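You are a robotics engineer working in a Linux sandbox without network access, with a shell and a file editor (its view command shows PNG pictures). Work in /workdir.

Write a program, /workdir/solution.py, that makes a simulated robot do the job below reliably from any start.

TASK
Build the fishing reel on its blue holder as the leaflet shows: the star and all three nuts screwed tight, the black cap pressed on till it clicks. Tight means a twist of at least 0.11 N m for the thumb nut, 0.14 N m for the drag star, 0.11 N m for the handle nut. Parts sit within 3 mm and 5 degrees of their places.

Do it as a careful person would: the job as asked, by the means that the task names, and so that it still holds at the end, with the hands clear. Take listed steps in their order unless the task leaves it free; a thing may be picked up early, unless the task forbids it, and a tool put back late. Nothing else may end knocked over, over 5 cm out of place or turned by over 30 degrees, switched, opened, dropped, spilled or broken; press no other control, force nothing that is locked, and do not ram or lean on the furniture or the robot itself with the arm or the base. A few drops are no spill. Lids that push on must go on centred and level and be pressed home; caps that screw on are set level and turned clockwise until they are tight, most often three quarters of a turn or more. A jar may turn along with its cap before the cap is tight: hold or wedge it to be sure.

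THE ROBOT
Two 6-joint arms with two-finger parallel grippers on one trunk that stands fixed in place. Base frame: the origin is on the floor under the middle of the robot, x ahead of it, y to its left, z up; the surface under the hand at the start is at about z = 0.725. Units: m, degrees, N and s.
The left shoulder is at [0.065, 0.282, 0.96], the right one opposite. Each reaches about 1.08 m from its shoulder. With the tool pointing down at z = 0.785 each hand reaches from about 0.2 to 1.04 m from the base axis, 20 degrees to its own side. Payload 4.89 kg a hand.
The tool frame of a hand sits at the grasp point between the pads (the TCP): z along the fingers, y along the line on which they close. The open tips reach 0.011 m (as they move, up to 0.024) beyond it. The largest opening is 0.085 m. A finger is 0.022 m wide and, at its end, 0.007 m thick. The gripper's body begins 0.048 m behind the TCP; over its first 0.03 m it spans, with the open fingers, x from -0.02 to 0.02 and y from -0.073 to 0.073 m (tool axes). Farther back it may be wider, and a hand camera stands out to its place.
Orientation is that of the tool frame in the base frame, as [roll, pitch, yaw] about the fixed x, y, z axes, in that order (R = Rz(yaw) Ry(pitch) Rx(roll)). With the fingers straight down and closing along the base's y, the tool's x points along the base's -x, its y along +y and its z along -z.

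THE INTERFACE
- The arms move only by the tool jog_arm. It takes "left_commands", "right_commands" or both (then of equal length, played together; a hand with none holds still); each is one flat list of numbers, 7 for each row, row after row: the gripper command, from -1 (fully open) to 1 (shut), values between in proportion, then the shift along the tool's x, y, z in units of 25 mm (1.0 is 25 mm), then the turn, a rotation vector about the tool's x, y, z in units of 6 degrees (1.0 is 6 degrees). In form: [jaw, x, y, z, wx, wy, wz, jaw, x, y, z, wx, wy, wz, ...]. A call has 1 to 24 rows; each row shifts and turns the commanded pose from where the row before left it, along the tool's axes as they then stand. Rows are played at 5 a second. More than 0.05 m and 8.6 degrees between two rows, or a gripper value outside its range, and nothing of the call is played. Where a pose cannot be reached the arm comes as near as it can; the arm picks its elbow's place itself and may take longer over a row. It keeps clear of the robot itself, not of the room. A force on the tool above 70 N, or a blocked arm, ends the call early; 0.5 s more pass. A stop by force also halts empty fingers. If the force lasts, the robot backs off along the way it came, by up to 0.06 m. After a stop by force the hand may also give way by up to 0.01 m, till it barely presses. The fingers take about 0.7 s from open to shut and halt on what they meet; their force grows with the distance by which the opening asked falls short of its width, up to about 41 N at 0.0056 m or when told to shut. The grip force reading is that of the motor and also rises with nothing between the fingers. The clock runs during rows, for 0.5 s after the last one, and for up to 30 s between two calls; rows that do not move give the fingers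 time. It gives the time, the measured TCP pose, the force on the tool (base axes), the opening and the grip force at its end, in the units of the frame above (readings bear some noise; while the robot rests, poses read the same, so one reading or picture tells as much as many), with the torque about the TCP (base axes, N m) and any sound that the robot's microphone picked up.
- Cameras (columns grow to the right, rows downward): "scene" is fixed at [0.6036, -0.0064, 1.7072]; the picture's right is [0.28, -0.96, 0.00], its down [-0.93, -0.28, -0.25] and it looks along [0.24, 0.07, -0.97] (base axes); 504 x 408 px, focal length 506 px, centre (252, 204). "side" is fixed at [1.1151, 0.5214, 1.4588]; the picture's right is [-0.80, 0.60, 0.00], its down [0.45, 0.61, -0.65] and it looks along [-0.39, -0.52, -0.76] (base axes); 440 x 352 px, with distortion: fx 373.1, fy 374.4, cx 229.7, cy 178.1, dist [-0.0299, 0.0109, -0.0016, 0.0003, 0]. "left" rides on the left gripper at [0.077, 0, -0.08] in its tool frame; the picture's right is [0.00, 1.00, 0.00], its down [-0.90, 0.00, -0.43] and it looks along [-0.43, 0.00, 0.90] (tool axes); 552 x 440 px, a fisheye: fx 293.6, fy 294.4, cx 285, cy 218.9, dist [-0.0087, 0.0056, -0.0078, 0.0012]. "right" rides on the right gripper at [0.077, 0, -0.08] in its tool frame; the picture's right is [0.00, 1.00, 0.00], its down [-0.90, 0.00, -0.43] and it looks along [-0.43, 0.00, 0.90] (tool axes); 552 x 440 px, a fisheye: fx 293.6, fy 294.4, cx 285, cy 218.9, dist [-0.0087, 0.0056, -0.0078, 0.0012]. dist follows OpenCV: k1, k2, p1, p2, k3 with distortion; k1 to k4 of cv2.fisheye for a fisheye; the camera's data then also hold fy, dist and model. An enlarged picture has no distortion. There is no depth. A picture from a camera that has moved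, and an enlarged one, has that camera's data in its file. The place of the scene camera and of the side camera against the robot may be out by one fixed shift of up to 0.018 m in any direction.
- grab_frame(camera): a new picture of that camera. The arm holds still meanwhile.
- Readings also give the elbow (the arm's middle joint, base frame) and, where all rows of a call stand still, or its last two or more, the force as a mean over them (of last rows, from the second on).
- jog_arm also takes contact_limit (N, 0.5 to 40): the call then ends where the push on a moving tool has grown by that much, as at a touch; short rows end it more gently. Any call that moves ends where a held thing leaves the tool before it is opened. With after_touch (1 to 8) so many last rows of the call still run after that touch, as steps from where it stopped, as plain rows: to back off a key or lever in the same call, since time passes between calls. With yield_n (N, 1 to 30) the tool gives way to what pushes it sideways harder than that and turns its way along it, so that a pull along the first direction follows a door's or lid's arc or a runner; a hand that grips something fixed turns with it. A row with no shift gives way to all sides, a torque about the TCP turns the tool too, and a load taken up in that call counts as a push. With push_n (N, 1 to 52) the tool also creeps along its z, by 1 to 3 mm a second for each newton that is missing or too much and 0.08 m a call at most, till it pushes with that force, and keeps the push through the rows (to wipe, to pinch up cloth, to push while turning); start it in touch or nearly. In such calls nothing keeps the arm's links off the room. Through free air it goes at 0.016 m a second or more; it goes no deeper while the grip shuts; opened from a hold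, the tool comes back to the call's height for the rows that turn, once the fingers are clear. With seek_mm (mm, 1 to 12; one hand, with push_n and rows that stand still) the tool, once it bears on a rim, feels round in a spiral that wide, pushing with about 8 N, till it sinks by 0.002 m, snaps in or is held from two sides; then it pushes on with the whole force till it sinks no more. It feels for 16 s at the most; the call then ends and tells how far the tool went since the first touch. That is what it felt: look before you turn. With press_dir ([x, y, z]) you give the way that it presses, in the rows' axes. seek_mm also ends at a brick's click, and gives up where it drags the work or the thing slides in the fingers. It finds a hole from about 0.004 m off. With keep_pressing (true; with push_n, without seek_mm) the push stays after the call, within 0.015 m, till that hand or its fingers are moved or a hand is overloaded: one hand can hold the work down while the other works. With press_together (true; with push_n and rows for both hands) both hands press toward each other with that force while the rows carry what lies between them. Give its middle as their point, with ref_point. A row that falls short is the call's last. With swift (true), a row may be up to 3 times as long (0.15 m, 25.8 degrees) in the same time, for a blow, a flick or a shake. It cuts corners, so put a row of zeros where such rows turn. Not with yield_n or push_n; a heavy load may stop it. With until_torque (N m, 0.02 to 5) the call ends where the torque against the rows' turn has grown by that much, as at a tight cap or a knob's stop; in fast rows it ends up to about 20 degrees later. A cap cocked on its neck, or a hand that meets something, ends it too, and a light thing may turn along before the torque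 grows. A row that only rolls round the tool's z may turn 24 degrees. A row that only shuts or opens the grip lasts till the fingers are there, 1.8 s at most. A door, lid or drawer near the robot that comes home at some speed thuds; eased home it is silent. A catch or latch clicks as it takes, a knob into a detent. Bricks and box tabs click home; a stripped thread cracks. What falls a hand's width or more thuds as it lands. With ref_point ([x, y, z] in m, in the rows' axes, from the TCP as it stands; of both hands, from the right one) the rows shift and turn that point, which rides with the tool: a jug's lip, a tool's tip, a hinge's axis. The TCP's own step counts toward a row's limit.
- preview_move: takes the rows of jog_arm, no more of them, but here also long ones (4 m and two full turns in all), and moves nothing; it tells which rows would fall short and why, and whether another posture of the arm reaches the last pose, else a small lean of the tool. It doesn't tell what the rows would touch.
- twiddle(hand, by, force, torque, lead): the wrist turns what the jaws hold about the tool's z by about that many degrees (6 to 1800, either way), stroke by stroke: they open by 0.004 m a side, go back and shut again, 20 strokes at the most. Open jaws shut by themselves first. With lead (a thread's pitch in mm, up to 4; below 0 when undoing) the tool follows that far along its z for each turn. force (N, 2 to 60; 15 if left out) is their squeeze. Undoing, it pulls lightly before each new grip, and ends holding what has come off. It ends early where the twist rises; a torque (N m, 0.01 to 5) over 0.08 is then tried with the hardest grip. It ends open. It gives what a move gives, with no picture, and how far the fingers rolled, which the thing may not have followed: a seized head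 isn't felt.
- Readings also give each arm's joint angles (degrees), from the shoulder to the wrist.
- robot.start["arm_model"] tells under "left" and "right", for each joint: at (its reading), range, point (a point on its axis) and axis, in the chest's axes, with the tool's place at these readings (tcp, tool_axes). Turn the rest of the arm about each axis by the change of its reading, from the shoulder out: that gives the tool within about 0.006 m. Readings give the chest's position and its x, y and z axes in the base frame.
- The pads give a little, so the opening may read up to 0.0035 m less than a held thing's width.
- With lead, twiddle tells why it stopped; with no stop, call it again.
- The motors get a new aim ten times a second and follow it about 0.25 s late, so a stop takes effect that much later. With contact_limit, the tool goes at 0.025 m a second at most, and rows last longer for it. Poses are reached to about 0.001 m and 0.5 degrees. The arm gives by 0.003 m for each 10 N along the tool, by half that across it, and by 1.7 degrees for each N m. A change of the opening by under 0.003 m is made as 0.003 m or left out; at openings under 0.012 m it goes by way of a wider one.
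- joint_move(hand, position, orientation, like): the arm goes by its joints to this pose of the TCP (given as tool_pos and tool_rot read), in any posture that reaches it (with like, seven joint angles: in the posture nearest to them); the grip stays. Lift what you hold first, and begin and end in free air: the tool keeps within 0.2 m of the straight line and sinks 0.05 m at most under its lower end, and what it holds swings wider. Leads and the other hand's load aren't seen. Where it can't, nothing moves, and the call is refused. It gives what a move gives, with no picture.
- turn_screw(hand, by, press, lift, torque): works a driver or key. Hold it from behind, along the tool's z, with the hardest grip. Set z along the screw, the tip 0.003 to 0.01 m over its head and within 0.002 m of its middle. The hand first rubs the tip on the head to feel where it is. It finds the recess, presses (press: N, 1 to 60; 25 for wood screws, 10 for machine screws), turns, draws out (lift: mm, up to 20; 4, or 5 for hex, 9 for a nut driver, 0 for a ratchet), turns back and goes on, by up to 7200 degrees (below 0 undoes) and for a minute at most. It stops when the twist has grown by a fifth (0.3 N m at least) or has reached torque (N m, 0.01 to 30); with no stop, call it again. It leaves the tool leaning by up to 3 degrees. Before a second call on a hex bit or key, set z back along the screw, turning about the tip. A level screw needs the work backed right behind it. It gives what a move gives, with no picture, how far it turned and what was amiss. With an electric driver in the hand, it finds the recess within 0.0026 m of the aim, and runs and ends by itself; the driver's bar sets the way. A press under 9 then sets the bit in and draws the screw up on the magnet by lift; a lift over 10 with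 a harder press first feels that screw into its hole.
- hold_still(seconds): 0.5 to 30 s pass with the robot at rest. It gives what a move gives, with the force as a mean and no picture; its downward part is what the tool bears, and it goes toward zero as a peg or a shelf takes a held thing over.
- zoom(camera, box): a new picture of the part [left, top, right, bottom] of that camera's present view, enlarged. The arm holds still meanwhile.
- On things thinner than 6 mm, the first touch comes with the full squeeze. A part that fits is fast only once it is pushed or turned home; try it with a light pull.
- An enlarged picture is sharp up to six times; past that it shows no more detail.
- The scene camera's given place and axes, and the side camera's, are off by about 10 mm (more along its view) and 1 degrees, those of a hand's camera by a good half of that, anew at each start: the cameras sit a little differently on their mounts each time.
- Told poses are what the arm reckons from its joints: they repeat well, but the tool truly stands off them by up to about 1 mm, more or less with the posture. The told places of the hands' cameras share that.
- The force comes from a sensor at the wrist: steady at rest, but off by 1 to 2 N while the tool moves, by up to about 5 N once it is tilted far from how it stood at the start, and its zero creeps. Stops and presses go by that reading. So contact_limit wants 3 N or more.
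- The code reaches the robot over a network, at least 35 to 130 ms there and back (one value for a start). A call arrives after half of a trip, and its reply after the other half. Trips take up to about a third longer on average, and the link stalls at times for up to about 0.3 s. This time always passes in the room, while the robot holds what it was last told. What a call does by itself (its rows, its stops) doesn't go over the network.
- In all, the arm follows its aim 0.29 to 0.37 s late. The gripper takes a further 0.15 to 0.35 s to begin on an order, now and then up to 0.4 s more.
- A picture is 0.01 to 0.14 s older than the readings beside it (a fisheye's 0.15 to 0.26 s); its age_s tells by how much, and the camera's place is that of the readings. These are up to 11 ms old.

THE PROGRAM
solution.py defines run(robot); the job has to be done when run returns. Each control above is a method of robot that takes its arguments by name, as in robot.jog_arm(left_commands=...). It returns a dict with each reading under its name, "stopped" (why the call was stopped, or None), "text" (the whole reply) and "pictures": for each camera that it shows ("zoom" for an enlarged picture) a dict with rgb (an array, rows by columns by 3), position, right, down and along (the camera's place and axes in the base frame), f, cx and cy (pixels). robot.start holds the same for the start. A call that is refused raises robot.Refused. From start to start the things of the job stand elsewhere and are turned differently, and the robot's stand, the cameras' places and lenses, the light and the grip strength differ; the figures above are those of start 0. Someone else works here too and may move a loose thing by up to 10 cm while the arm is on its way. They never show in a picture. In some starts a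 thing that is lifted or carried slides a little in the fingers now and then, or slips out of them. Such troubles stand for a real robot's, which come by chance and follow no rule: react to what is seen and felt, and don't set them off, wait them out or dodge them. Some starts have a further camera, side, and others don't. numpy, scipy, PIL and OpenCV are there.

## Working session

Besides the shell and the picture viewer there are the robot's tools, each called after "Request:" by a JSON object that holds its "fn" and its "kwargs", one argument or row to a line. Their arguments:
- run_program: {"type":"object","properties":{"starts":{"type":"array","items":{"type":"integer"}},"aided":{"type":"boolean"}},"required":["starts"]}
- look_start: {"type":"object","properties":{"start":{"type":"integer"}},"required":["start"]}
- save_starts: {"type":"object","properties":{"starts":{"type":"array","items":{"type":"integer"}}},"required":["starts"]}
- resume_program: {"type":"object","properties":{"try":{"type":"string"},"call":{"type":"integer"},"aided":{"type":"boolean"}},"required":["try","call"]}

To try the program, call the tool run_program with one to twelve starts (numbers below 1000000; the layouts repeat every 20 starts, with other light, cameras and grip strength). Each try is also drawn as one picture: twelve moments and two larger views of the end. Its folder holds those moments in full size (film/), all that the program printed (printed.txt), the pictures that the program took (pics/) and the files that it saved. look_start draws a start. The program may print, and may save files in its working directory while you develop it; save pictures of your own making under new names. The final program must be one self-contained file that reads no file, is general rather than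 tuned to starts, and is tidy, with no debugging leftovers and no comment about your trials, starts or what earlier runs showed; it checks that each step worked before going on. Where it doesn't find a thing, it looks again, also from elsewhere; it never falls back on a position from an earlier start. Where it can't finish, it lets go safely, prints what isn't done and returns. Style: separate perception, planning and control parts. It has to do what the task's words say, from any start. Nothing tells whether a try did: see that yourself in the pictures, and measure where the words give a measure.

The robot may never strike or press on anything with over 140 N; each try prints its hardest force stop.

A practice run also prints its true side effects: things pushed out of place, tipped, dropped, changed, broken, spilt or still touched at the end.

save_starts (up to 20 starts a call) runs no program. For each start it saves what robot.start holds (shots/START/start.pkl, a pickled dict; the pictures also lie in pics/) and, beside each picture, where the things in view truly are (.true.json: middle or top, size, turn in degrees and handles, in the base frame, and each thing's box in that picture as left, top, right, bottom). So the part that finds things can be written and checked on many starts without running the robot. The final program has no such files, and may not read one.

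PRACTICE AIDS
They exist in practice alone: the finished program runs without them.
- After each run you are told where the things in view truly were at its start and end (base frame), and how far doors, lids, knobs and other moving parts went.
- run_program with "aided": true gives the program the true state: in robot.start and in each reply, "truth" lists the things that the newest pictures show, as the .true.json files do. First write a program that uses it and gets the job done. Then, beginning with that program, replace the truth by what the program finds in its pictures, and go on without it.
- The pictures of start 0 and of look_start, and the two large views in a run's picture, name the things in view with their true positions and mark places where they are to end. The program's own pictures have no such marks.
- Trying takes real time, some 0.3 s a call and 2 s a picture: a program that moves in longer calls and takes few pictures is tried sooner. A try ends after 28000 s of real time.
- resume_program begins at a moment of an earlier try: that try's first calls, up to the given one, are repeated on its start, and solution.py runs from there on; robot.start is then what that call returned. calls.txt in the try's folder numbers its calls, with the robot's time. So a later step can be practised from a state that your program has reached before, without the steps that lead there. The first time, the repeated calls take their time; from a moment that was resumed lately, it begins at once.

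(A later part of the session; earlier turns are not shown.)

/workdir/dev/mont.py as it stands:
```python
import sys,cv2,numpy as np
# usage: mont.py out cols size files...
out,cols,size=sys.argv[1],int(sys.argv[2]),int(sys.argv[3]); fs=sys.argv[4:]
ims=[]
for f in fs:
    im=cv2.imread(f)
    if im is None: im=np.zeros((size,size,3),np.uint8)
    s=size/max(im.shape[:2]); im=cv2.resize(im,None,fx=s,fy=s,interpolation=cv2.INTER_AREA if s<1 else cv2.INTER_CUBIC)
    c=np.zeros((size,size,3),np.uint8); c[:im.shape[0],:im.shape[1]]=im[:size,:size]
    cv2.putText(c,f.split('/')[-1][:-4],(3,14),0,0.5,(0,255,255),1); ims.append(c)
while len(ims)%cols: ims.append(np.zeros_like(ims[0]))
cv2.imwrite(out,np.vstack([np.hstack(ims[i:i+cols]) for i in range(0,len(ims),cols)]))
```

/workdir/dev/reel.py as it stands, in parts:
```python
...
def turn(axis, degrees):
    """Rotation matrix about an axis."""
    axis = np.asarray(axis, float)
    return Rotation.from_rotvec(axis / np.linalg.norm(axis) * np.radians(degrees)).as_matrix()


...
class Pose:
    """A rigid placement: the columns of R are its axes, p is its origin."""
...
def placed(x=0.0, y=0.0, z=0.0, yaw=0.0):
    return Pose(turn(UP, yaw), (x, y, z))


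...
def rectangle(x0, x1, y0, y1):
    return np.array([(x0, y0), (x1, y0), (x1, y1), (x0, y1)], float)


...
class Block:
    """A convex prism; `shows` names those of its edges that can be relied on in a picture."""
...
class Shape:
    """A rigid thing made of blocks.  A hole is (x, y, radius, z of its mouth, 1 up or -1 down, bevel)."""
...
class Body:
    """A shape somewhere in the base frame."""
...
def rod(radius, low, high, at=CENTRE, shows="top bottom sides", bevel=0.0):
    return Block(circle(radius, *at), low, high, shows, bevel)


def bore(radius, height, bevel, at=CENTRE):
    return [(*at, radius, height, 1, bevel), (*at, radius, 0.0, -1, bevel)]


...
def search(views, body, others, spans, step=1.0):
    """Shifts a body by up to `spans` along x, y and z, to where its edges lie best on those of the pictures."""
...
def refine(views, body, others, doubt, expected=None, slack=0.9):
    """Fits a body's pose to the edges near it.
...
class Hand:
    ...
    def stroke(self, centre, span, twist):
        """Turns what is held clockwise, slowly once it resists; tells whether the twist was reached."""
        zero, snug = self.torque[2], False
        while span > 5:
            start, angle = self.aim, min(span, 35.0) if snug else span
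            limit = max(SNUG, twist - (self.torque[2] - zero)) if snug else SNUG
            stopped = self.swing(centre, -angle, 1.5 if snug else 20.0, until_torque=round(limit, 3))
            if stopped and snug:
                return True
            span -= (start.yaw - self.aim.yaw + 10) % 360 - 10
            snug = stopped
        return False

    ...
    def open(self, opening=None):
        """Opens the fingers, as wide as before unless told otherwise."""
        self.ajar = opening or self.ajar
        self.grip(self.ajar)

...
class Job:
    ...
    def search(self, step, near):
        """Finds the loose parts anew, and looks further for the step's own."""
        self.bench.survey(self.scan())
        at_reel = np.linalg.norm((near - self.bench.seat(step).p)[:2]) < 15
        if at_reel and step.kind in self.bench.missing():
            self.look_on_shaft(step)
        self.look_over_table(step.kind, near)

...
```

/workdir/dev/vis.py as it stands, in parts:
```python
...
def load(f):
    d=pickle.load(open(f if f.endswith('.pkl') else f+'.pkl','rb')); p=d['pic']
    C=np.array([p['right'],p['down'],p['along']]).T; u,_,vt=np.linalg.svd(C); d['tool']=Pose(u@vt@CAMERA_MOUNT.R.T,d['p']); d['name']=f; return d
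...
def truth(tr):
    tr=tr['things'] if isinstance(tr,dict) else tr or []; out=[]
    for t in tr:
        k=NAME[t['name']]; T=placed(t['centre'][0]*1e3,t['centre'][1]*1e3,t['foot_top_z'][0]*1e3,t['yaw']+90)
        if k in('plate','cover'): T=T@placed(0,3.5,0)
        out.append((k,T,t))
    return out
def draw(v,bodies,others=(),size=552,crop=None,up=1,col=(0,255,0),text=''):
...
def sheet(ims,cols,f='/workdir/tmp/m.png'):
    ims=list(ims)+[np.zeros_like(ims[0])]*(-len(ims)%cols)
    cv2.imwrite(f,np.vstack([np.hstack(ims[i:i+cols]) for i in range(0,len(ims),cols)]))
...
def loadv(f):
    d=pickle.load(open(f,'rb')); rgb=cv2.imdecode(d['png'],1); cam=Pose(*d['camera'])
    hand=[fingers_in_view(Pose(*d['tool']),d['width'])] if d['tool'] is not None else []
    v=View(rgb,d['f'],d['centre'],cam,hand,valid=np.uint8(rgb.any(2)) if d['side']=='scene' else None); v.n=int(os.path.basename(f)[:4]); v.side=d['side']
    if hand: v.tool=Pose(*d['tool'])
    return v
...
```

```bash
cd /workdir; cat > dev/v1.py <<'E'
from vis import *
ims=[]
for s,(x,y) in ((3,(808,1)),(18,(688,-79)),(9,None or (780,-130))):
    run=f'/workdir/runs/018_start{s}'
    for f in sorted(glob.glob(run+'/v/*.pk'))[::-1]:
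        d=pickle.load(open(f,'rb'))
        if d['side']=='scene': break
    v=loadv(f); ims.append(draw(v,[],crop=(np.array([x,y,745.]),260),text=f[-22:],size=500))
    if d['truth']:
        for k,T,t in truth(d['truth']):
            if k in('spool','thumb nut','crank') and np.hypot(*(T.p[:2]-(x,y)))<90: print(s,t)
sheet(ims,3)
E
cd dev; python v1.py; grep survey ../runs/018_start{3,9,18}/log.txt | cut -c1-200 | sed -n '2p;9p;10p;17p;18p'
```

```text
3 {'name': 'braid spool', 'centre': [0.808, 0.001, 0.764], 'size': [0.056, 0.056, 0.056], 'yaw': 105.0, 'tilt': 90, 'foot_top_z': [0.73, 0.798]}
18 {'name': 'thumb nut', 'centre': [0.688, -0.079, 0.744], 'size': [0.016, 0.016, 0.013], 'yaw': 120.0, 'tilt': 90, 'foot_top_z': [0.734, 0.755]}
9 {'name': 'crank handle', 'centre': [0.769, -0.161, 0.746], 'size': [0.102, 0.018, 0.028], 'yaw': 19.0, 'tilt': 90, 'foot_top_z': [0.737, 0.755]}
../runs/018_start3/log.txt:## survey [('gear', 760.0, 156.0, 742.0, 0), ('sleeve', 678.0, -80.0, 737.0, 0), ('steel washer', 680.0, -16.0, 745.0, 0), ('steel washer', 680.0, 46.0, 745.0, 0), ('carbon 
../runs/018_start9/log.txt:## survey [('handle nut', 707.0, -70.0, 737.0, 0)] missing ['crank']
../runs/018_start9/log.txt:## survey [('handle nut', 707.0, -70.0, 737.0, 0)] missing ['crank']
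../runs/018_start18/log.txt:## survey [('cap', 732.0, -151.0, 737.0, 0), ('thumb nut', 733.0, 135.0, 737.0, 0), ('crank', 755.0, -309.0, 737.0, 0), ('handle nut', 661.0, -136.0, 737.0, 0), ('star', 76
../runs/018_start18/log.txt:## survey [('cap', 732.0, -151.0, 737.0, 0), ('thumb nut', 733.0, 135.0, 737.0, 0), ('crank', 755.0, -309.0, 737.0, 0), ('handle nut', 661.0, -136.0, 737.0, 0), ('star', 76
```

View /workdir/tmp/m.png

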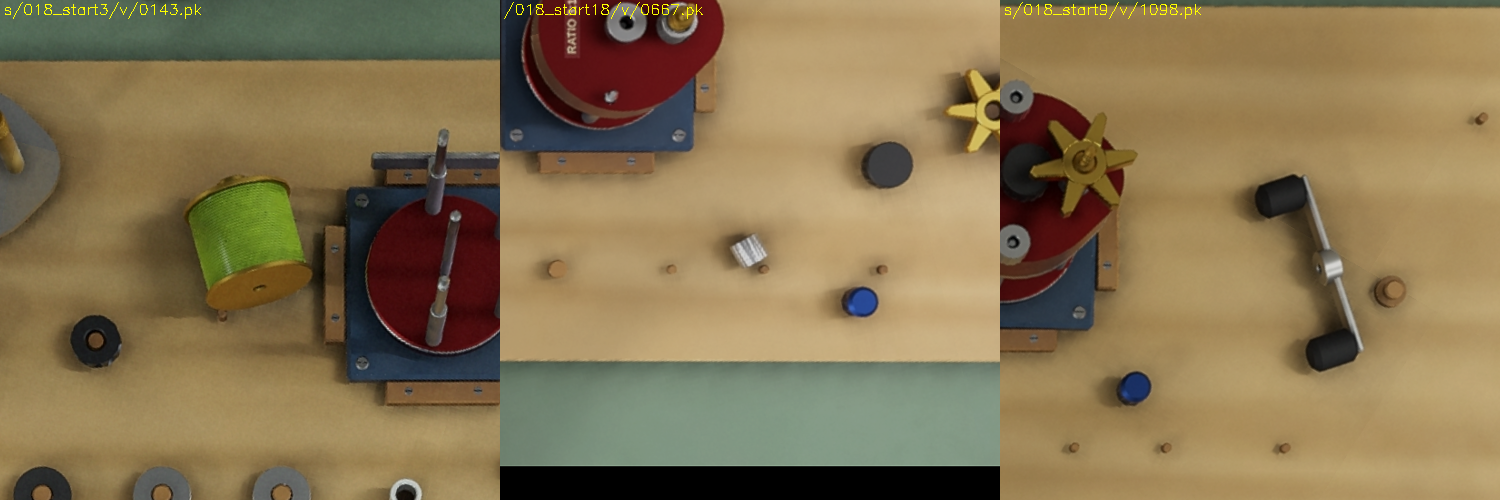

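```bash
cd /workdir; for s in 6 8 0 7 14; do echo "== $s"; grep -E 'until_torque.*stopped|## DO 1[1-6]|stroke True' -A0 runs/018_start$s/log.txt | grep -v '^--' | sed -E 's/stopped in (row [0-9]+).*/\1/; s/ p\[[^]]*\]//; s/F\[[^]]*\]//; s/until_torque//' | cut -c1-130; done; grep -B2 -A6 -m1 'until_torque.*stopped' runs/018_start6/log.txt | cut -c1-400
```

```text
== 6
## DO 11 thumb nut call 461 real 1058
 574 t796 +39s l jog16 r[180.0 -0.1 56.7]  T[-0.13 0.1 -0.07] w14.8 g34 {'': 0.08} row 15
 575 t801 +60s l jog24 r[-180.0 -0.2 35.3]  T[-0.01 -0.13 -0.11] w14.8 g34 {'': 0.24} row 17
## stroke True span 320
## DO 12 thumb nut call 578 real 1845
 688 t969 +35s l jog16 r[180.0 -0.2 62.9]  T[-0.06 0.03 -0.08] w14.8 g34 {'': 0.08} row 15
 689 t976 +67s l jog24 r[180.0 -0.3 40.6]  T[0.06 -0.02 -0.07] w14.8 g33 {'': 0.28} row 18
## stroke True span 320
## DO 13 cap call 692 real 2589
## DO 14 star call 746 real 2738
 838 t1184 +48s r jog15 r[-179.8 0.0 85.0]  T[0.06 -0.05 -0.1] w49.6 g33 {'': 0.08} row 15
 839 t1190 +55s r jog24 r[-179.7 0.0 64.2]  T[0.09 -0.11 -0.2] w49.6 g33 {'': 0.29} row 17
## stroke True span 300
## DO 15 crank call 842 real 3314
## DO 16 handle nut call 875 real 3390
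## DO 16 handle nut call 957 real 3807
## DO 16 handle nut call 1035 real 4219
## DO 16 handle nut call 1111 real 4648
== 8
## DO 11 thumb nut call 491 real 1316
 600 t848 +44s l jog16 r[-180.0 0.1 31.5]  T[-0.1 0.0 -0.13] w14.9 g43 {'': 0.08} row 16
 601 t854 +62s l jog24 r[180.0 0.1 11.4]  T[-0.03 0.05 -0.01] w15.1 g43 {'': 0.33} row 17
## stroke True span 320
## DO 12 thumb nut call 604 real 2094
 717 t1020 +40s r jog16 r[-180.0 0.0 112.3]  T[-0.1 -0.05 -0.09] w14.9 g43 {'': 0.08} row 14
 718 t1026 +66s r jog24 r[179.9 0.0 92.0]  T[0.01 0.0 -0.03] w14.9 g43 {'': 0.28} row 15
## stroke True span 320
## DO 13 cap call 721 real 2893
## DO 14 star call 771 real 3035
 863 t1228 +44s r jog15 r[180.0 -0.1 89.0]  T[-0.04 -0.03 -0.13] w49.9 g43 {'': 0.08} row 13
 864 t1233 +49s r jog24 r[-180.0 -0.1 67.9]  T[-0.02 0.0 -0.24] w49.9 g43 {'': 0.35} row 17
## stroke True span 300
## DO 15 crank call 867 real 3611
## DO 16 handle nut call 900 real 3696
1014 t1446 +48s r jog16 r[180.0 0.0 96.1]  T[0.05 0.05 -0.06] w15.6 g43 {'': 0.08} row 15
1015 t1454 +96s r jog24 r[180.0 -0.1 61.9]  T[-0.03 -0.05 -0.07] w15.6 g43 {'': 0.25} row 24
## stroke True span 320
== 0
## DO 11 thumb nut call 487 real 1143
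 594 t864 +44s l jog16 r[179.9 -0.2 72.0]  T[-0.05 0.04 -0.11] w14.7 g41 {'': 0.08} row 15
 595 t871 +79s l jog24 r[179.9 -0.2 51.6]  T[-0.01 0.05 -0.06] w14.7 g41 {'': 0.31} row 16
## stroke True span 320
## DO 12 thumb nut call 598 real 1984
 705 t1038 +48s l jog16 r[-180.0 0.1 93.3]  T[-0.07 0.11 0.0] w14.7 g40 {'': 0.08} row 14
 706 t1043 +62s l jog24 r[179.9 0.1 71.2]  T[0.05 0.05 -0.02] w14.7 g42 {'': 0.22} row 17
## stroke True span 320
## DO 13 cap call 709 real 2731
## DO 14 star call 762 real 2900
 854 t1274 +41s r jog16 r[179.9 0.0 97.2]  T[0.19 -0.03 -0.14] w49.9 g40 {'': 0.08} row 14
 855 t1279 +46s r jog24 r[179.9 0.0 77.7]  T[0.12 -0.09 -0.15] w49.9 g40 {'': 0.35} row 16
## stroke True span 300
## DO 15 crank call 858 real 3510
## DO 16 handle nut call 889 real 3610
== 7
## DO 11 thumb nut call 487 real 1221
 593 t871 +45s r jog16 r[180.0 0.0 96.1]  T[-0.01 0.17 -0.1] w14.7 g22 {'': 0.08} row 15
 595 t880 +14s r jog2 r[180.0 0.3 40.0]  T[0.14 0.13 -0.04] w14.7 g23 {'': 0.08} row 2
 596 t882 +13s r jog4 r[-180.0 0.3 39.0]  T[0.14 0.05 0.0] w15.4 g23 {'': 0.22} row 3
## stroke True span 320
## DO 12 thumb nut call 599 real 2060
 876 t1295 +28s r jog12 r[-179.8 9.0 -159.0]  T[-0.08 0.27 -0.11] w14.7 g23 {'': 0.08} row 8
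 888 t1316 +9s r jog12 r[-179.8 9.0 -106.7]  T[-0.06 0.09 -0.08] w16.0 g22 {'': 0.08} row 2
 900 t1337 +8s r jog12 r[179.9 9.2 -105.6]  T[-0.05 0.02 -0.05] w16.0 g23 {'': 0.08} row 2
 912 t1360 +9s r jog12 r[-180.0 9.2 -105.6]  T[-0.09 0.16 -0.05] w16.0 g23 {'': 0.08} row 2
 913 t1366 +60s r jog24 r[-179.7 9.3 -137.9]  T[0.01 0.17 0.02] w15.4 g23 {'': 0.25} row 24
## stroke True span 95
## DO 13 cap call 916 real 4395
## DO 14 star call 966 real 4572
== 14
## DO 11 thumb nut call 474 real 1204
 581 t851 +57s l jog16 r[179.8 -0.1 65.2]  T[-0.01 -0.05 -0.1] w14.8 g38 {'': 0.08} row 14
 582 t858 +76s l jog24 r[179.8 -0.2 43.5]  T[0.03 0.03 -0.08] w14.8 g39 {'': 0.27} row 18
## stroke True span 320
## DO 12 thumb nut call 585 real 2033
 642 t940 +40s l jog8 r[179.8 18.1 101.3]  T[0.15 -0.04 0.01] w16.0 g39 {'': 0.08} row 8
 663 t969 +22s l jog8 r[-179.9 18.3 124.5]  T[0.07 0.04 0.01] w15.6 g39 {'': 0.08} row 5
 704 t1029 +18s l jog8 r[179.9 18.2 123.8]  T[0.05 0.04 0.01] w16.0 g38 {'': 0.08} row 5
 755 t1105 +28s l jog8 r[-179.9 18.1 109.0]  T[0.1 -0.02 0.04] w15.6 g39 {'': 0.08} row 8
 766 t1122 +35s l jog8 r[-179.8 18.0 95.4]  T[0.14 0.01 0.02] w16.0 g39 {'': 0.08} row 8
 786 t1149 +21s l jog8 r[-179.8 18.1 131.8]  T[0.08 0.07 -0.01] w15.6 g39 {'': 0.08} row 5
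 797 t1168 +16s l jog8 r[179.9 18.3 133.7]  T[0.11 -0.04 0.02] w16.0 g39 {'': 0.08} row 4
 848 t1242 +19s l jog8 r[179.7 18.0 128.6]  T[0.14 0.0 0.04] w15.6 g38 {'': 0.08} row 5
 979 t1431 +19s l jog8 r[179.9 17.9 127.0]  T[0.11 -0.13 0.06] w16.0 g39 {'': 0.08} row 5
1010 t1477 +13s l jog8 r[179.9 18.4 142.4]  T[0.02 -0.06 -0.02] w16.0 g39 {'': 0.08} row 3
1012 t1486 +12s l jog2 r[-179.8 18.3 106.1]  T[0.16 -0.14 -0.08] w14.8 g39 {'': 0.08} row 2
 572 t792 +8s l jog1 p[757.3 5.7 872.4] r[-179.7 0.2 -40.4] F[-0.5 -1.0 1.2] T[-0.03 0.03 -0.01] w15.1 g34 
 573 t792 +8s l jog1 p[757.3 5.7 872.4] r[-179.7 0.2 -40.4] F[-0.1 -0.1 3.5] T[-0.04 0.05 -0.02] w15.1 g34 
 574 t796 +39s l jog16 p[757.4 5.9 871.7] r[180.0 -0.1 56.7] F[0.5 0.6 2.1] T[-0.13 0.1 -0.07] w14.8 g34 {'until_torque': 0.08} stopped in row 15 (left hand): the torque grew by the amount asked; the commanded pose is now the measured one
 575 t801 +60s l jog24 p[757.5 6.0 871.7] r[-180.0 -0.2 35.3] F[-0.6 0.1 1.1] T[-0.01 -0.13 -0.11] w14.8 g34 {'until_torque': 0.24} stopped in row 17 (left hand): the torque grew by the amount asked; the commanded pose is now the measured one
## stroke True span 320
 576 t803 +9s l jog1 p[757.5 6.0 871.7] r[-180.0 -0.2 35.3] F[-0.8 -0.1 1.1] T[0.02 -0.15 0.0] w24.9 g0 
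 577 zoom left
     track thumb nut views[577] s=0.76 at [757.8    6.21 842.98] yaw -54.2 tilt 0.1 moved [-0.07  0.28 -0.46] 0.5 cpu 0.1 ERR [ 0.8   0.21 -0.02] 66.8
 578 t804 +1s l jog1 p[757.6 6.2 891.6] r[-180.0 -0.2 35.3] F[-0.3 0.7 0.1] T[-0.12 -0.06 -0.02] w24.9 g0 
```

```bash
cd /workdir; awk '/## DO 14 star/{f=1} /## DO 15/{f=0} f' runs/018_start6/log.txt | grep -E 'track|##' | cut -c1-170; awk '/## DO 13 cap/{f=1} /## DO 14/{f=0} f' runs/018_start4/log.txt | sed -n '22,48p' | cut -c1-200
```

```text
## DO 14 star call 746 real 2738
     track holder views[750, 753] s=0.85 at [790.49  -0.71 734.74] yaw -0.4 tilt 0.1 moved [-0.   -0.22 -0.15] 0.0 cpu 0.3
     track star views[756, 758] s=0.72 at [ 760.1  -205.22  739.02] yaw 0.1 tilt 0.0 moved [-0.7   0.2  -1.98] 0.1 cpu 0.3 ERR [ 0.1  -0.22 -1.98] 0.1
     track star views[766] s=0.69 at [ 760.13 -205.7   739.01] yaw 0.2 tilt 0.1 moved [ 0.03 -0.48 -0.01] 0.1 cpu 0.1 ERR [ 0.13 -0.7  -1.99] 0.2
## take star right lean 0 cost 0.1 drop 0.9 grasp err [-0.14  0.08  0.17] 0.4
     track star views[770] s=0.72 at [790.67 -24.48 898.8 ] yaw 9.1 tilt 0.1 moved [-0.   -0.04 -0.01] 0.0 cpu 0.1 ERR [-0.33 -0.48 -2.2 ] 0.1
     track star views[781] s=0.70 at [790.41 -24.64 860.98] yaw 9.4 tilt 0.1 moved [0.11 0.   0.08] 0.3 cpu 0.1 ERR [ 0.41 -0.64 -2.02] 0.4
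## descend star True at [ 0.06 -0.11  5.54] hand [ 0.03 -0.16  5.54]
     track star views[783] s=0.69 at [790.33 -24.62 860.95] yaw 9.4 tilt 0.0 moved [-0.03 -0.1   0.51] 0.4 cpu 0.1 ERR [ 0.33 -0.62 -2.05] 0.4
     track holder views[787, 789] s=0.83 at [790.38  -0.79 734.68] yaw -0.4 tilt 0.0 moved [-0.11 -0.09 -0.05] 0.0 cpu 0.3
     track star views[795] s=0.71 at [790.44 -24.23 861.21] yaw 9.2 tilt 0.0 moved [0.19 0.38 0.82] 0.2 cpu 0.1 ERR [ 0.44 -0.23 -1.79] 0.2
## stroke False span 269
     track star views[805] s=0.73 at [789.91 -24.54 859.77] yaw 99.8 tilt 0.0 moved [ 0.05  0.12 -1.43] 0.2 cpu 0.1 ERR [-0.09 -0.54 -2.23] -0.2
## stroke False span 300
     track star views[815] s=0.74 at [790.18 -24.48 859.23] yaw 159.5 tilt 0.1 moved [ 0.21  0.54 -0.54] 0.1 cpu 0.1 ERR [ 0.18 -0.48 -1.77] 0.5
## stroke False span 300
     track star views[825] s=0.74 at [790.2  -24.47 858.37] yaw -140.3 tilt 0.0 moved [ 0.14  0.3  -0.86] 0.4 cpu 0.1 ERR [ 0.2  -0.47 -1.63] -0.3
## stroke False span 300
     track star views[835] s=0.73 at [790.23 -24.45 857.43] yaw -80.8 tilt 0.1 moved [ 0.17  0.3  -0.94] 0.3 cpu 0.1 ERR [ 0.23 -0.45 -2.57] 0.2
## stroke True span 300
     track star views[841] s=0.74 at [789.93 -24.51 856.59] yaw 9.3 tilt 0.1 moved [-0.14  0.33 -0.84] 5.4 cpu 0.1 ERR [-0.07 -0.51 -2.41] 0.3
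 709 zoom left
     track cap views[709] s=0.71 at [ 708.5  -114.38  735.85] yaw 0.5 tilt 0.2 moved [-0.18 -0.48 -0.04] 0.1 cpu 0.1 ERR [-0.5  -0.38 -1.15] 9.5
## take cap left lean 3 cost 1.1 drop 9.7 grasp err [ 0.21 -0.14 -0.5 ] 0.3
 710 t993 +7s l jog2 p[709.1 -114.5 784.9] r[179.7 -3.3 150.5] F[-0.4 -0.6 -1.0] T[0.07 -0.05 0.0] w24.0 g32 
 711 t996 +6s l jog16 p[790.4 100.0 912.8] r[179.7 -2.8 90.0] F[-1.2 -0.4 -0.6] T[0.05 -0.19 0.0] w23.5 g31 
 712 t998 +1s l jog1 p[790.4 99.9 912.9] r[179.7 -2.8 90.1] F[-1.0 -0.4 -0.7] T[0.05 -0.16 0.0] w23.5 g32 
 713 zoom left
     track cap views[713] s=0.82 at [790.47  99.02 880.45] yaw -59.9 tilt 0.4 moved [ 0.01 -1.56 -1.69] 0.1 cpu 0.1 ERR [-0.53 -0.98 -2.55] 12.1
## SLID cap [-1.64  0.    1.61] [ 0.02  0.06 -0.  ]
 714 t999 +2s l jog2 p[789.3 99.9 909.8] r[179.9 -3.3 90.0] F[-0.3 -0.5 -0.9] T[0.05 -0.05 0.01] w23.5 g32 
 715 t1000 +2s l jog2 p[790.0 100.9 907.8] r[179.9 -3.3 90.0] F[-0.4 -0.8 -0.8] T[0.11 -0.07 0.01] w23.5 g31 
 716 t1001 +2s l jog2 p[789.4 100.1 904.8] r[179.9 -3.3 90.0] F[-0.5 -0.3 -0.6] T[0.04 -0.08 0.01] w23.5 g32 
 717 t1002 +2s l jog2 p[789.8 99.8 895.4] r[179.9 -3.3 90.0] F[-0.2 -0.5 -0.3] T[0.07 -0.04 0.02] w23.5 g32 {'contact_limit': 6.0}
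 718 t1003 +1s l jog1 p[789.7 99.8 895.4] r[179.9 -3.3 90.0] F[-0.2 -0.7 -0.3] T[0.09 -0.04 0.02] w23.5 g32 
 719 t1004 +2s l jog2 p[790.1 100.8 892.6] r[179.9 -3.3 90.0] F[-0.7 -0.6 -0.4] T[0.07 -0.12 0.01] w23.5 g32 
 720 t1005 +2s l jog2 p[789.7 100.9 890.4] r[179.4 -3.1 90.1] F[-0.6 -0.4 -0.4] T[0.04 -0.1 0.01] w23.5 g32 
 721 t1006 +2s l jog2 p[789.9 100.9 887.4] r[179.4 -3.1 90.1] F[-0.6 -0.7 -0.5] T[0.09 -0.1 0.01] w23.5 g32 
 722 t1007 +4s l jog1 p[790.1 100.8 883.4] r[179.4 -3.0 90.1] F[-0.4 -0.4 2.3] T[0.05 -0.06 0.01] w23.5 g32 {'contact_limit': 6.0}
 723 t1008 +9s l jog1 p[790.1 100.8 883.4] r[179.4 -3.0 90.1] F[-0.3 -0.5 2.4] T[0.07 -0.07 0.01] w23.5 g31 
 724 zoom left
     track cap views[724] s=0.78 at [790.34 100.09 851.02] yaw -59.9 tilt 0.6 moved [-0.    0.06  0.08] 0.1 cpu 0.2 ERR [ 0.34 -0.91 -2.98] 12.1
## descend cap True at [0.47 0.36 9.72] hand [0.22 0.55 9.71]
 725 t1009 +9s l jog1 p[790.1 100.8 882.3] r[179.9 -3.3 90.0] F[-0.4 -0.9 -0.2] T[0.12 -0.07 0.01] w32.8 g0 
 726 zoom left
     track cap views[726] s=0.69 at [790.25  99.32 848.72] yaw -59.4 tilt 12.3 moved [ 0.38 -0.41  5.42] 12.3 cpu 0.1 ERR [ 0.25 -1.68  1.72] 12.6
 727 t1010 +1s l jog1 p[790.2 100.8 899.8] r[179.9 -3.3 90.1] F[-0.7 -0.6 -0.8] T[0.08 -0.12 -0.01] w32.8 g0 
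## Step 14, cap: the cap does not sit in its place
```

```bash
cd /workdir/dev; cat > fitshape.py <<'E'
from vis import *
from scipy.optimize import minimize
def cases(kind,run='018',nv=2):
    out=[]
    for d in sorted(glob.glob(f'/workdir/runs/{run}_start*')):
        f=open(d+'/fits.pk','rb')
        while True:
            try: k,ns,s,R,p,oth=pickle.load(f)
            except EOFError: break
            if k==kind and len(ns)==nv and p[2]<750 and s>0.45 and R[2,2]>0.999: out.append(([loadv(f'{d}/v/{n:04d}.pk') for n in ns],Pose(R,p))); break
    return out
def fit(kind,make,x0,z):
    C=cases(kind)[:6]
    def ev(x,pr=False):
        sh=make(*x); S=[];Z=[]
        for vs,P in C:
            b=Body(sh,placed(P.p[0],P.p[1],z,P.yaw)); s,b=refine(vs,b,[],(2,2,1,.1,.1,3),slack=1.2); S.append(s); Z.append(b.pose.p[2])
        if pr: print(kind,np.array(x),'s',np.array(S),'z',np.array(Z))
        return -np.mean(S)+0.01*(np.mean(Z)-z)**2
    x=np.array(x0,float); ev(x,True); best=ev(x)
    for step in (0.6,0.3,0.15):
        for it in range(2):
            for i in range(len(x)):
                for d in (step,-step):
                    y=x.copy(); y[i]+=d; e=ev(y)
                    if e<best-1e-4: x,best=y,e; break
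    ev(x,True)
if __name__=='__main__':
    fit('handle nut',lambda R,r,h1,h2,R0:Shape([rod(R0,0,h1-1.5,shows='bottom sides'),rod(R,h1-1.5,h1,shows='top'),rod(r,h1,h2,shows='top')]),(8,6,13,15.7,7.7),736.6)
    fit('cap',lambda R,h,b:Shape([rod(R,0,h,bevel=b)]),(12,14,.6),736.6)
E
time python fitshape.py; python - <<'E'
from vis import *
d=pickle.load(open('/workdir/runs/018_start6/v/0886.pk','rb'))
for f in sorted(glob.glob('/workdir/runs/018_start6/v/*.pk'))[:20]:
    d=pickle.load(open(f,'rb'))
    if d['side']=='scene':
        for k,T,t in truth(d['truth']): print(k,t['size'],t['foot_top_z'],end='; ')
        break
E
```

```text
handle nut [ 8.   6.  13.  15.7  7.7] s [0.81 0.79 0.73 0.79 0.71] z [737.49 736.69 737.05 736.26 736.79]
handle nut [ 8.    6.   13.75 15.7   7.85] s [0.9  0.88 0.79 0.87 0.76] z [737.17 736.33 736.7  735.86 736.37]
cap [12.  14.   0.6] s [0.81 0.73 0.74 0.7  0.75 0.73] z [736.25 735.36 735.84 734.95 736.12 735.46]
cap [11.85 13.7   0.6 ] s [0.8  0.75 0.78 0.69 0.78 0.75] z [736.73 735.88 736.28 735.52 736.63 735.93]
spool [0.056, 0.056, 0.056] [0.737, 0.793]; plate [0.087, 0.08, 0.079] [0.747, 0.826]; pinion [0.013, 0.013, 0.015] [0.737, 0.752]; ratchet [0.026, 0.026, 0.007] [0.742, 0.749]; gear [0.034, 0.034, 0.01] [0.742, 0.752]; carbon washer [0.03, 0.03, 0.002] [0.745, 0.747]; steel washer [0.03, 0.03, 0.002] [0.745, 0.747]; carbon washer [0.03, 0.03, 0.002] [0.745, 0.747]; steel washer [0.03, 0.03, 0.002] [0.745, 0.747]; sleeve [0.016, 0.016, 0.02] [0.737, 0.757]; cover [0.087, 0.08, 0.041] [0.737, 0.778]; crank [0.102, 0.018, 0.028] [0.737, 0.765]; thumb nut [0.016, 0.016, 0.013] [0.737, 0.75]; thumb nut [0.016, 0.016, 0.013] [0.737, 0.75]; cap [0.024, 0.024, 0.014] [0.737, 0.75]; star [0.05, 0.043, 0.01] [0.741, 0.75]; 
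real	0m24.400s
user	0m23.335s
sys	0m0.277s
```

```bash
cd /workdir; awk '/## DO 12/{f=1} f' runs/018_start14/log.txt | grep -E 'track thumb' | sed -E 's/.*at \[([^]]*)\].*ERR \[([^]]*)\] (\S+)/\1 \2 \3/' | awk '{printf "%.1f(%.0f) ", $3-$6, $7}'; echo; awk '/## DO 12/{f=1} f' runs/018_start14/log.txt | sed -n '150,165p' | cut -c1-200; grep -h heard runs/018_start*/log.txt | sed -E 's/.*(heard: [a-z, ]*).*/\1/' | sort | uniq -c;  python dev/mont.py tmp/m.png 4 420 runs/018_start10/o/0073* runs/018_start10/o/0372* runs/018_start14/o/0348* runs/018_start14/o/0359* runs/018_start14/o/0361* runs/018_start4/o/0726* runs/018_start18/o/0549* runs/018_start18/o/0139*
```

```text
737.0(-27) 737.0(-27) 865.0(-28) 852.0(-40) 851.0(-40) 848.0(-40) 848.0(-40) 848.0(-39) 848.0(-39) 847.0(-38) 847.0(-40) 847.0(-40) 847.0(-36) 847.0(-36) 847.0(-37) 847.0(-37) 847.0(-36) 846.0(-37) 846.0(-36) 846.0(-38) 846.0(-38) 846.0(-36) 846.0(-37) 846.0(-36) 845.0(-32) 845.0(-32) 845.0(-33) 845.0(-31) 845.0(-34) 845.0(-34) 845.0(-30) 845.0(-31) 844.0(-30) 844.0(-30) 844.0(-32) 844.0(-31) 844.0(-31) 844.0(-32) 844.0(-32) 843.0(-32) 843.0(-35) 843.0(-35) 843.0(-30) 843.0(-37) 
 706 t1035 +6s l jog1 p[923.7 60.9 874.6] r[179.9 18.1 95.6] F[-0.3 -1.3 1.2] T[0.2 0.0 0.03] w24.9 g0 
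 707 t1038 +2s l jog8 p[920.4 57.9 875.1] r[-180.0 18.2 155.6] F[0.4 -1.1 -1.3] T[0.07 0.0 0.05] w24.9 g0 
 708 t1039 +1s l jog1 p[920.4 58.0 874.7] r[-180.0 18.2 155.5] F[0.5 -1.2 -1.0] T[0.11 0.02 0.05] w24.9 g0 
 709 t1040 +1s l jog2 p[921.3 58.4 881.3] r[-180.0 18.2 155.0] F[1.2 -0.9 -1.2] T[0.07 0.11 0.02] w24.9 g0 
 710 t1041 +1s l jog2 p[921.2 58.2 878.4] r[-180.0 18.2 155.0] F[1.2 -1.0 -1.3] T[0.07 0.1 0.04] w24.9 g0 
 711 t1042 +1s l jog2 p[921.4 58.3 875.7] r[179.9 17.8 154.9] F[0.8 0.1 -0.8] T[-0.06 0.06 -0.01] w24.9 g0 
 712 zoom left
     track thumb nut views[712] s=0.76 at [924.26  56.83 847.22] yaw -37.9 tilt 0.0 moved [-0.57 -0.14 -0.2 ] 0.5 cpu 0.1 ERR [ 0.26 -0.17  0.22] -36.9
 713 t1044 +9s l jog1 p[921.4 58.1 875.8] r[179.9 17.8 155.0] F[0.4 -0.8 -0.2] T[-0.07 0.07 0.01] w14.8 g39 
 714 t1045 +8s l jog1 p[921.4 58.1 875.8] r[179.9 17.8 155.0] F[0.4 -0.3 2.6] T[-0.05 0.07 0.01] w14.8 g39 
 715 t1048 +33s l jog8 p[923.9 60.1 875.7] r[-179.8 18.0 95.2] F[-3.1 -3.8 3.3] T[0.12 -0.04 0.07] w14.8 g39 {'until_torque': 0.08}
## stroke False span 60
 716 t1051 +17s l jog1 p[923.8 60.1 875.7] r[-179.8 18.0 95.2] F[-1.0 -0.9 1.3] T[0.12 -0.11 0.07] w24.9 g0 
 717 t1053 +2s l jog8 p[921.1 58.2 873.9] r[179.7 17.8 155.1] F[-0.2 -0.9 -0.7] T[0.06 -0.07 0.05] w24.9 g0 
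 718 t1054 +1s l jog1 p[921.1 58.2 873.9] r[179.6 17.8 154.9] F[-0.2 -0.9 -0.5] T[0.07 -0.07 0.05] w24.9 g0 
 719 t1055 +1s l jog2 p[921.2 58.0 881.9] r[-179.9 18.1 155.1] F[0.4 -0.2 -0.9] T[-0.04 0.01 -0.01] w24.9 g0 
      7 heard: snap
      1 heard: thud
      1 heard: thud stopped in row 
```

View /workdir/tmp/m.png

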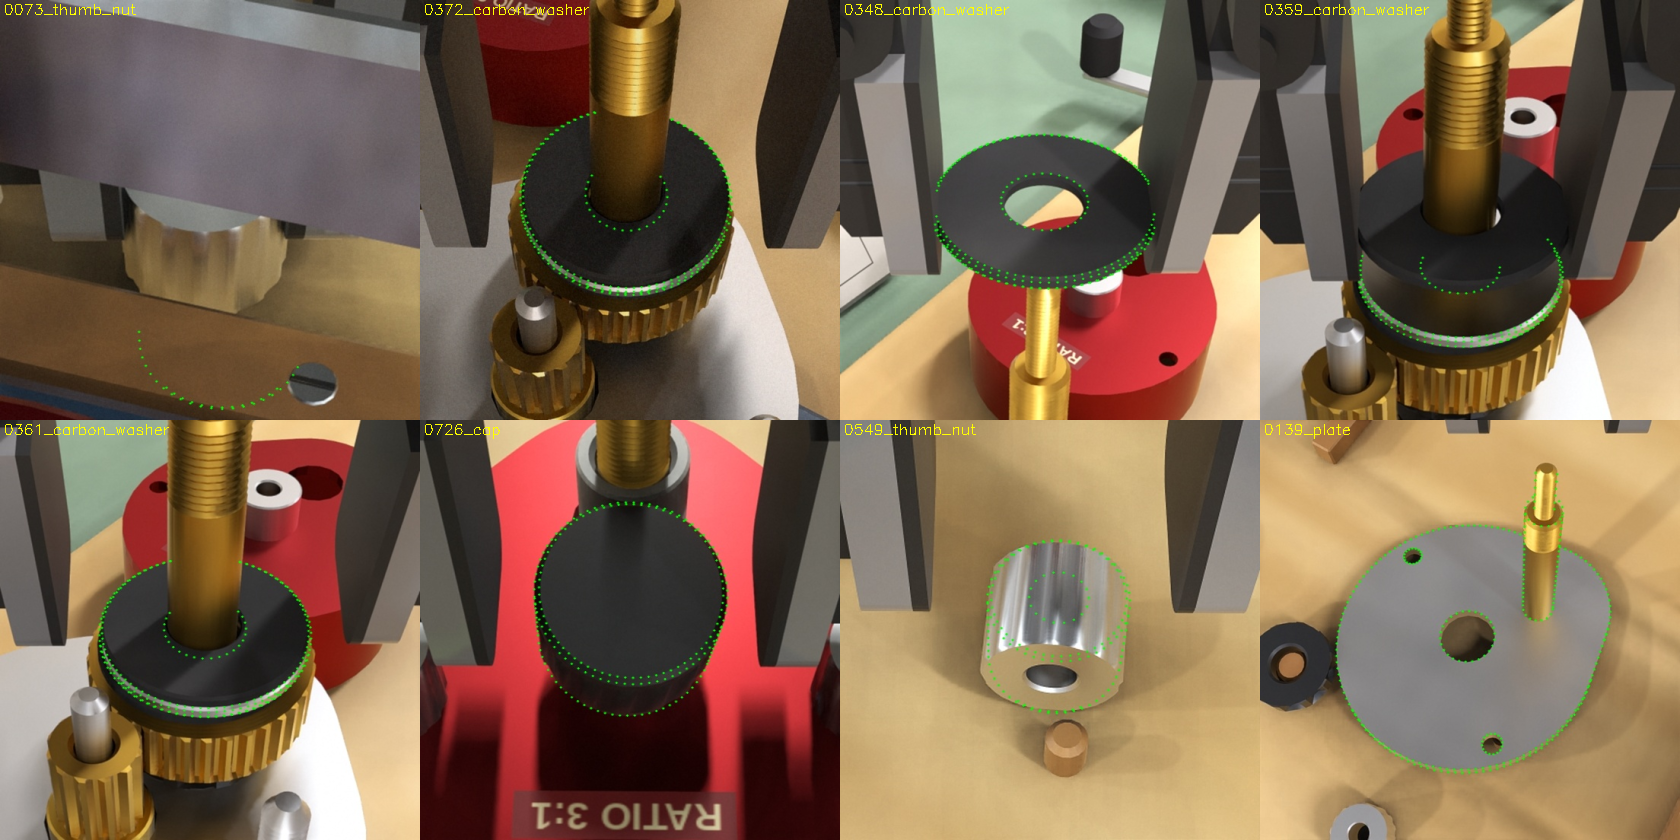

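```bash
cd /workdir/dev; cat > fit2.py <<'E'
from fitshape import *
def star(h,lo,hi,R,w0,w1,x1):
    o=np.array([(8.0,-w0),(x1,-w1),(25.0,0.0),(x1,w1),(8.0,w0)])
    return Shape([rod(R,0,h,shows='top bottom',bevel=.4)]+[Block(o@turn(UP,a)[:2,:2].T,lo,hi,'top bottom') for a in range(30,390,60)],bore(5.3,h,.5))
fit('star',star,(9.5,.5,8.5,10,4.4,2.1,23.3),740.6)
def crank(h,w,L,t,k0,k1,k2,r,r2,y):
    return Shape([rod(9,0,h,bevel=.4),Block(rectangle(-w,w,-L,L),0,t,'top bottom')]+[b for s in(-y,y) for b in(rod(r,k0,k1,(0,s)),rod(r2,k1,k2,(0,s),'top'))],bore(2.9,h,.4))
fit('crank',crank,(8,6,45,4,5,25,28,9,6,42),736.6)
sh=Shape([rod(7.95,0,13.75),rod(6,13.75,15.7,shows='top')])
for n in (938,951,961,971,981,991,1001,1011,1017):
    v=loadv(f'/workdir/runs/018_start8/v/{n:04d}.pk'); s,b=search([v],Body(sh,placed(839.8,-74.4,880)),[],(0,0,6),0.3); s,b=refine([v],b,[],(.3,.3,2,.1,.1,1)); print(n,round(s,2),b.pose.p)
E
python fit2.py;  awk '/## DO 15/{f=1} f' ../runs/018_start8/log.txt | grep 'track crank' | cut -c1-160; cd ..; python dev/mont.py tmp/m.png 4 420 runs/018_start6/o/0758* runs/018_start6/o/0841* runs/018_start6/o/0854* runs/018_start8/o/1017*
```

```text
star [ 9.5  0.5  8.5 10.   4.4  2.1 23.3] s [0.72 0.66 0.68 0.72 0.68 0.7 ] z [741.19 740.03 740.41 739.41 740.52 739.96]
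star [ 9.5   0.2   8.95 10.15  4.1   2.1  22.25] s [0.78 0.72 0.73 0.76 0.74 0.75] z [741.03 739.91 740.28 739.26 740.54 739.98]
crank [ 8.  6. 45.  4.  5. 25. 28.  9.  6. 42.] s [0.68 0.62 0.72 0.67 0.66 0.67] z [737.48 736.1  736.81 735.77 735.72 736.54]
crank [ 8.45  6.   45.15  2.95  6.5  24.4  27.55  9.    6.   42.  ] s [0.79 0.72 0.79 0.72 0.74 0.75] z [737.83 736.44 737.14 736.05 736.03 736.94]
938 0.86 [839.76 -74.45 881.58]
951 0.81 [839.74 -74.42 882.6 ]
961 0.83 [839.77 -74.28 881.65]
971 0.82 [839.75 -74.3  881.16]
981 0.82 [839.78 -74.28 880.05]
991 0.81 [839.82 -74.13 879.57]
1001 0.83 [839.8  -74.13 878.91]
1011 0.8 [839.8  -74.38 877.87]
1017 0.85 [839.43 -74.06 877.47]
     track crank views[876, 879] s=0.66 at [ 815.7  -351.89  735.77] yaw -1.1 tilt 0.1 moved [-0.04  0.63 -1.23] 0.1 cpu 0.2 ERR [-0.3   0.11 -1.23] -0.1
     track crank views[887] s=0.65 at [ 815.77 -351.97  735.72] yaw -5.5 tilt 0.1 moved [ 0.08 -0.09 -0.05] 4.4 cpu 0.1 ERR [-0.23  0.03 -1.28] -0.5
     track crank views[891] s=0.64 at [839.93 -75.32 898.61] yaw -1.5 tilt 0.3 moved [-0.01 -0.05 -0.02] 0.1 cpu 0.1 ERR [-0.07 -0.32 -1.39] -0.5
     track crank views[897] s=0.63 at [840.09 -73.97 867.88] yaw -1.5 tilt 0.1 moved [ 0.02  0.03 -0.03] 0.1 cpu 0.1 ERR [ 0.09  0.03 -1.12] -0.5
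     track crank views[899] s=0.64 at [840.1  -74.15 867.84] yaw -1.5 tilt 0.1 moved [0.42 0.22 2.21] 0.2 cpu 0.1 ERR [ 0.1  -0.15 -1.16] -0.5
```

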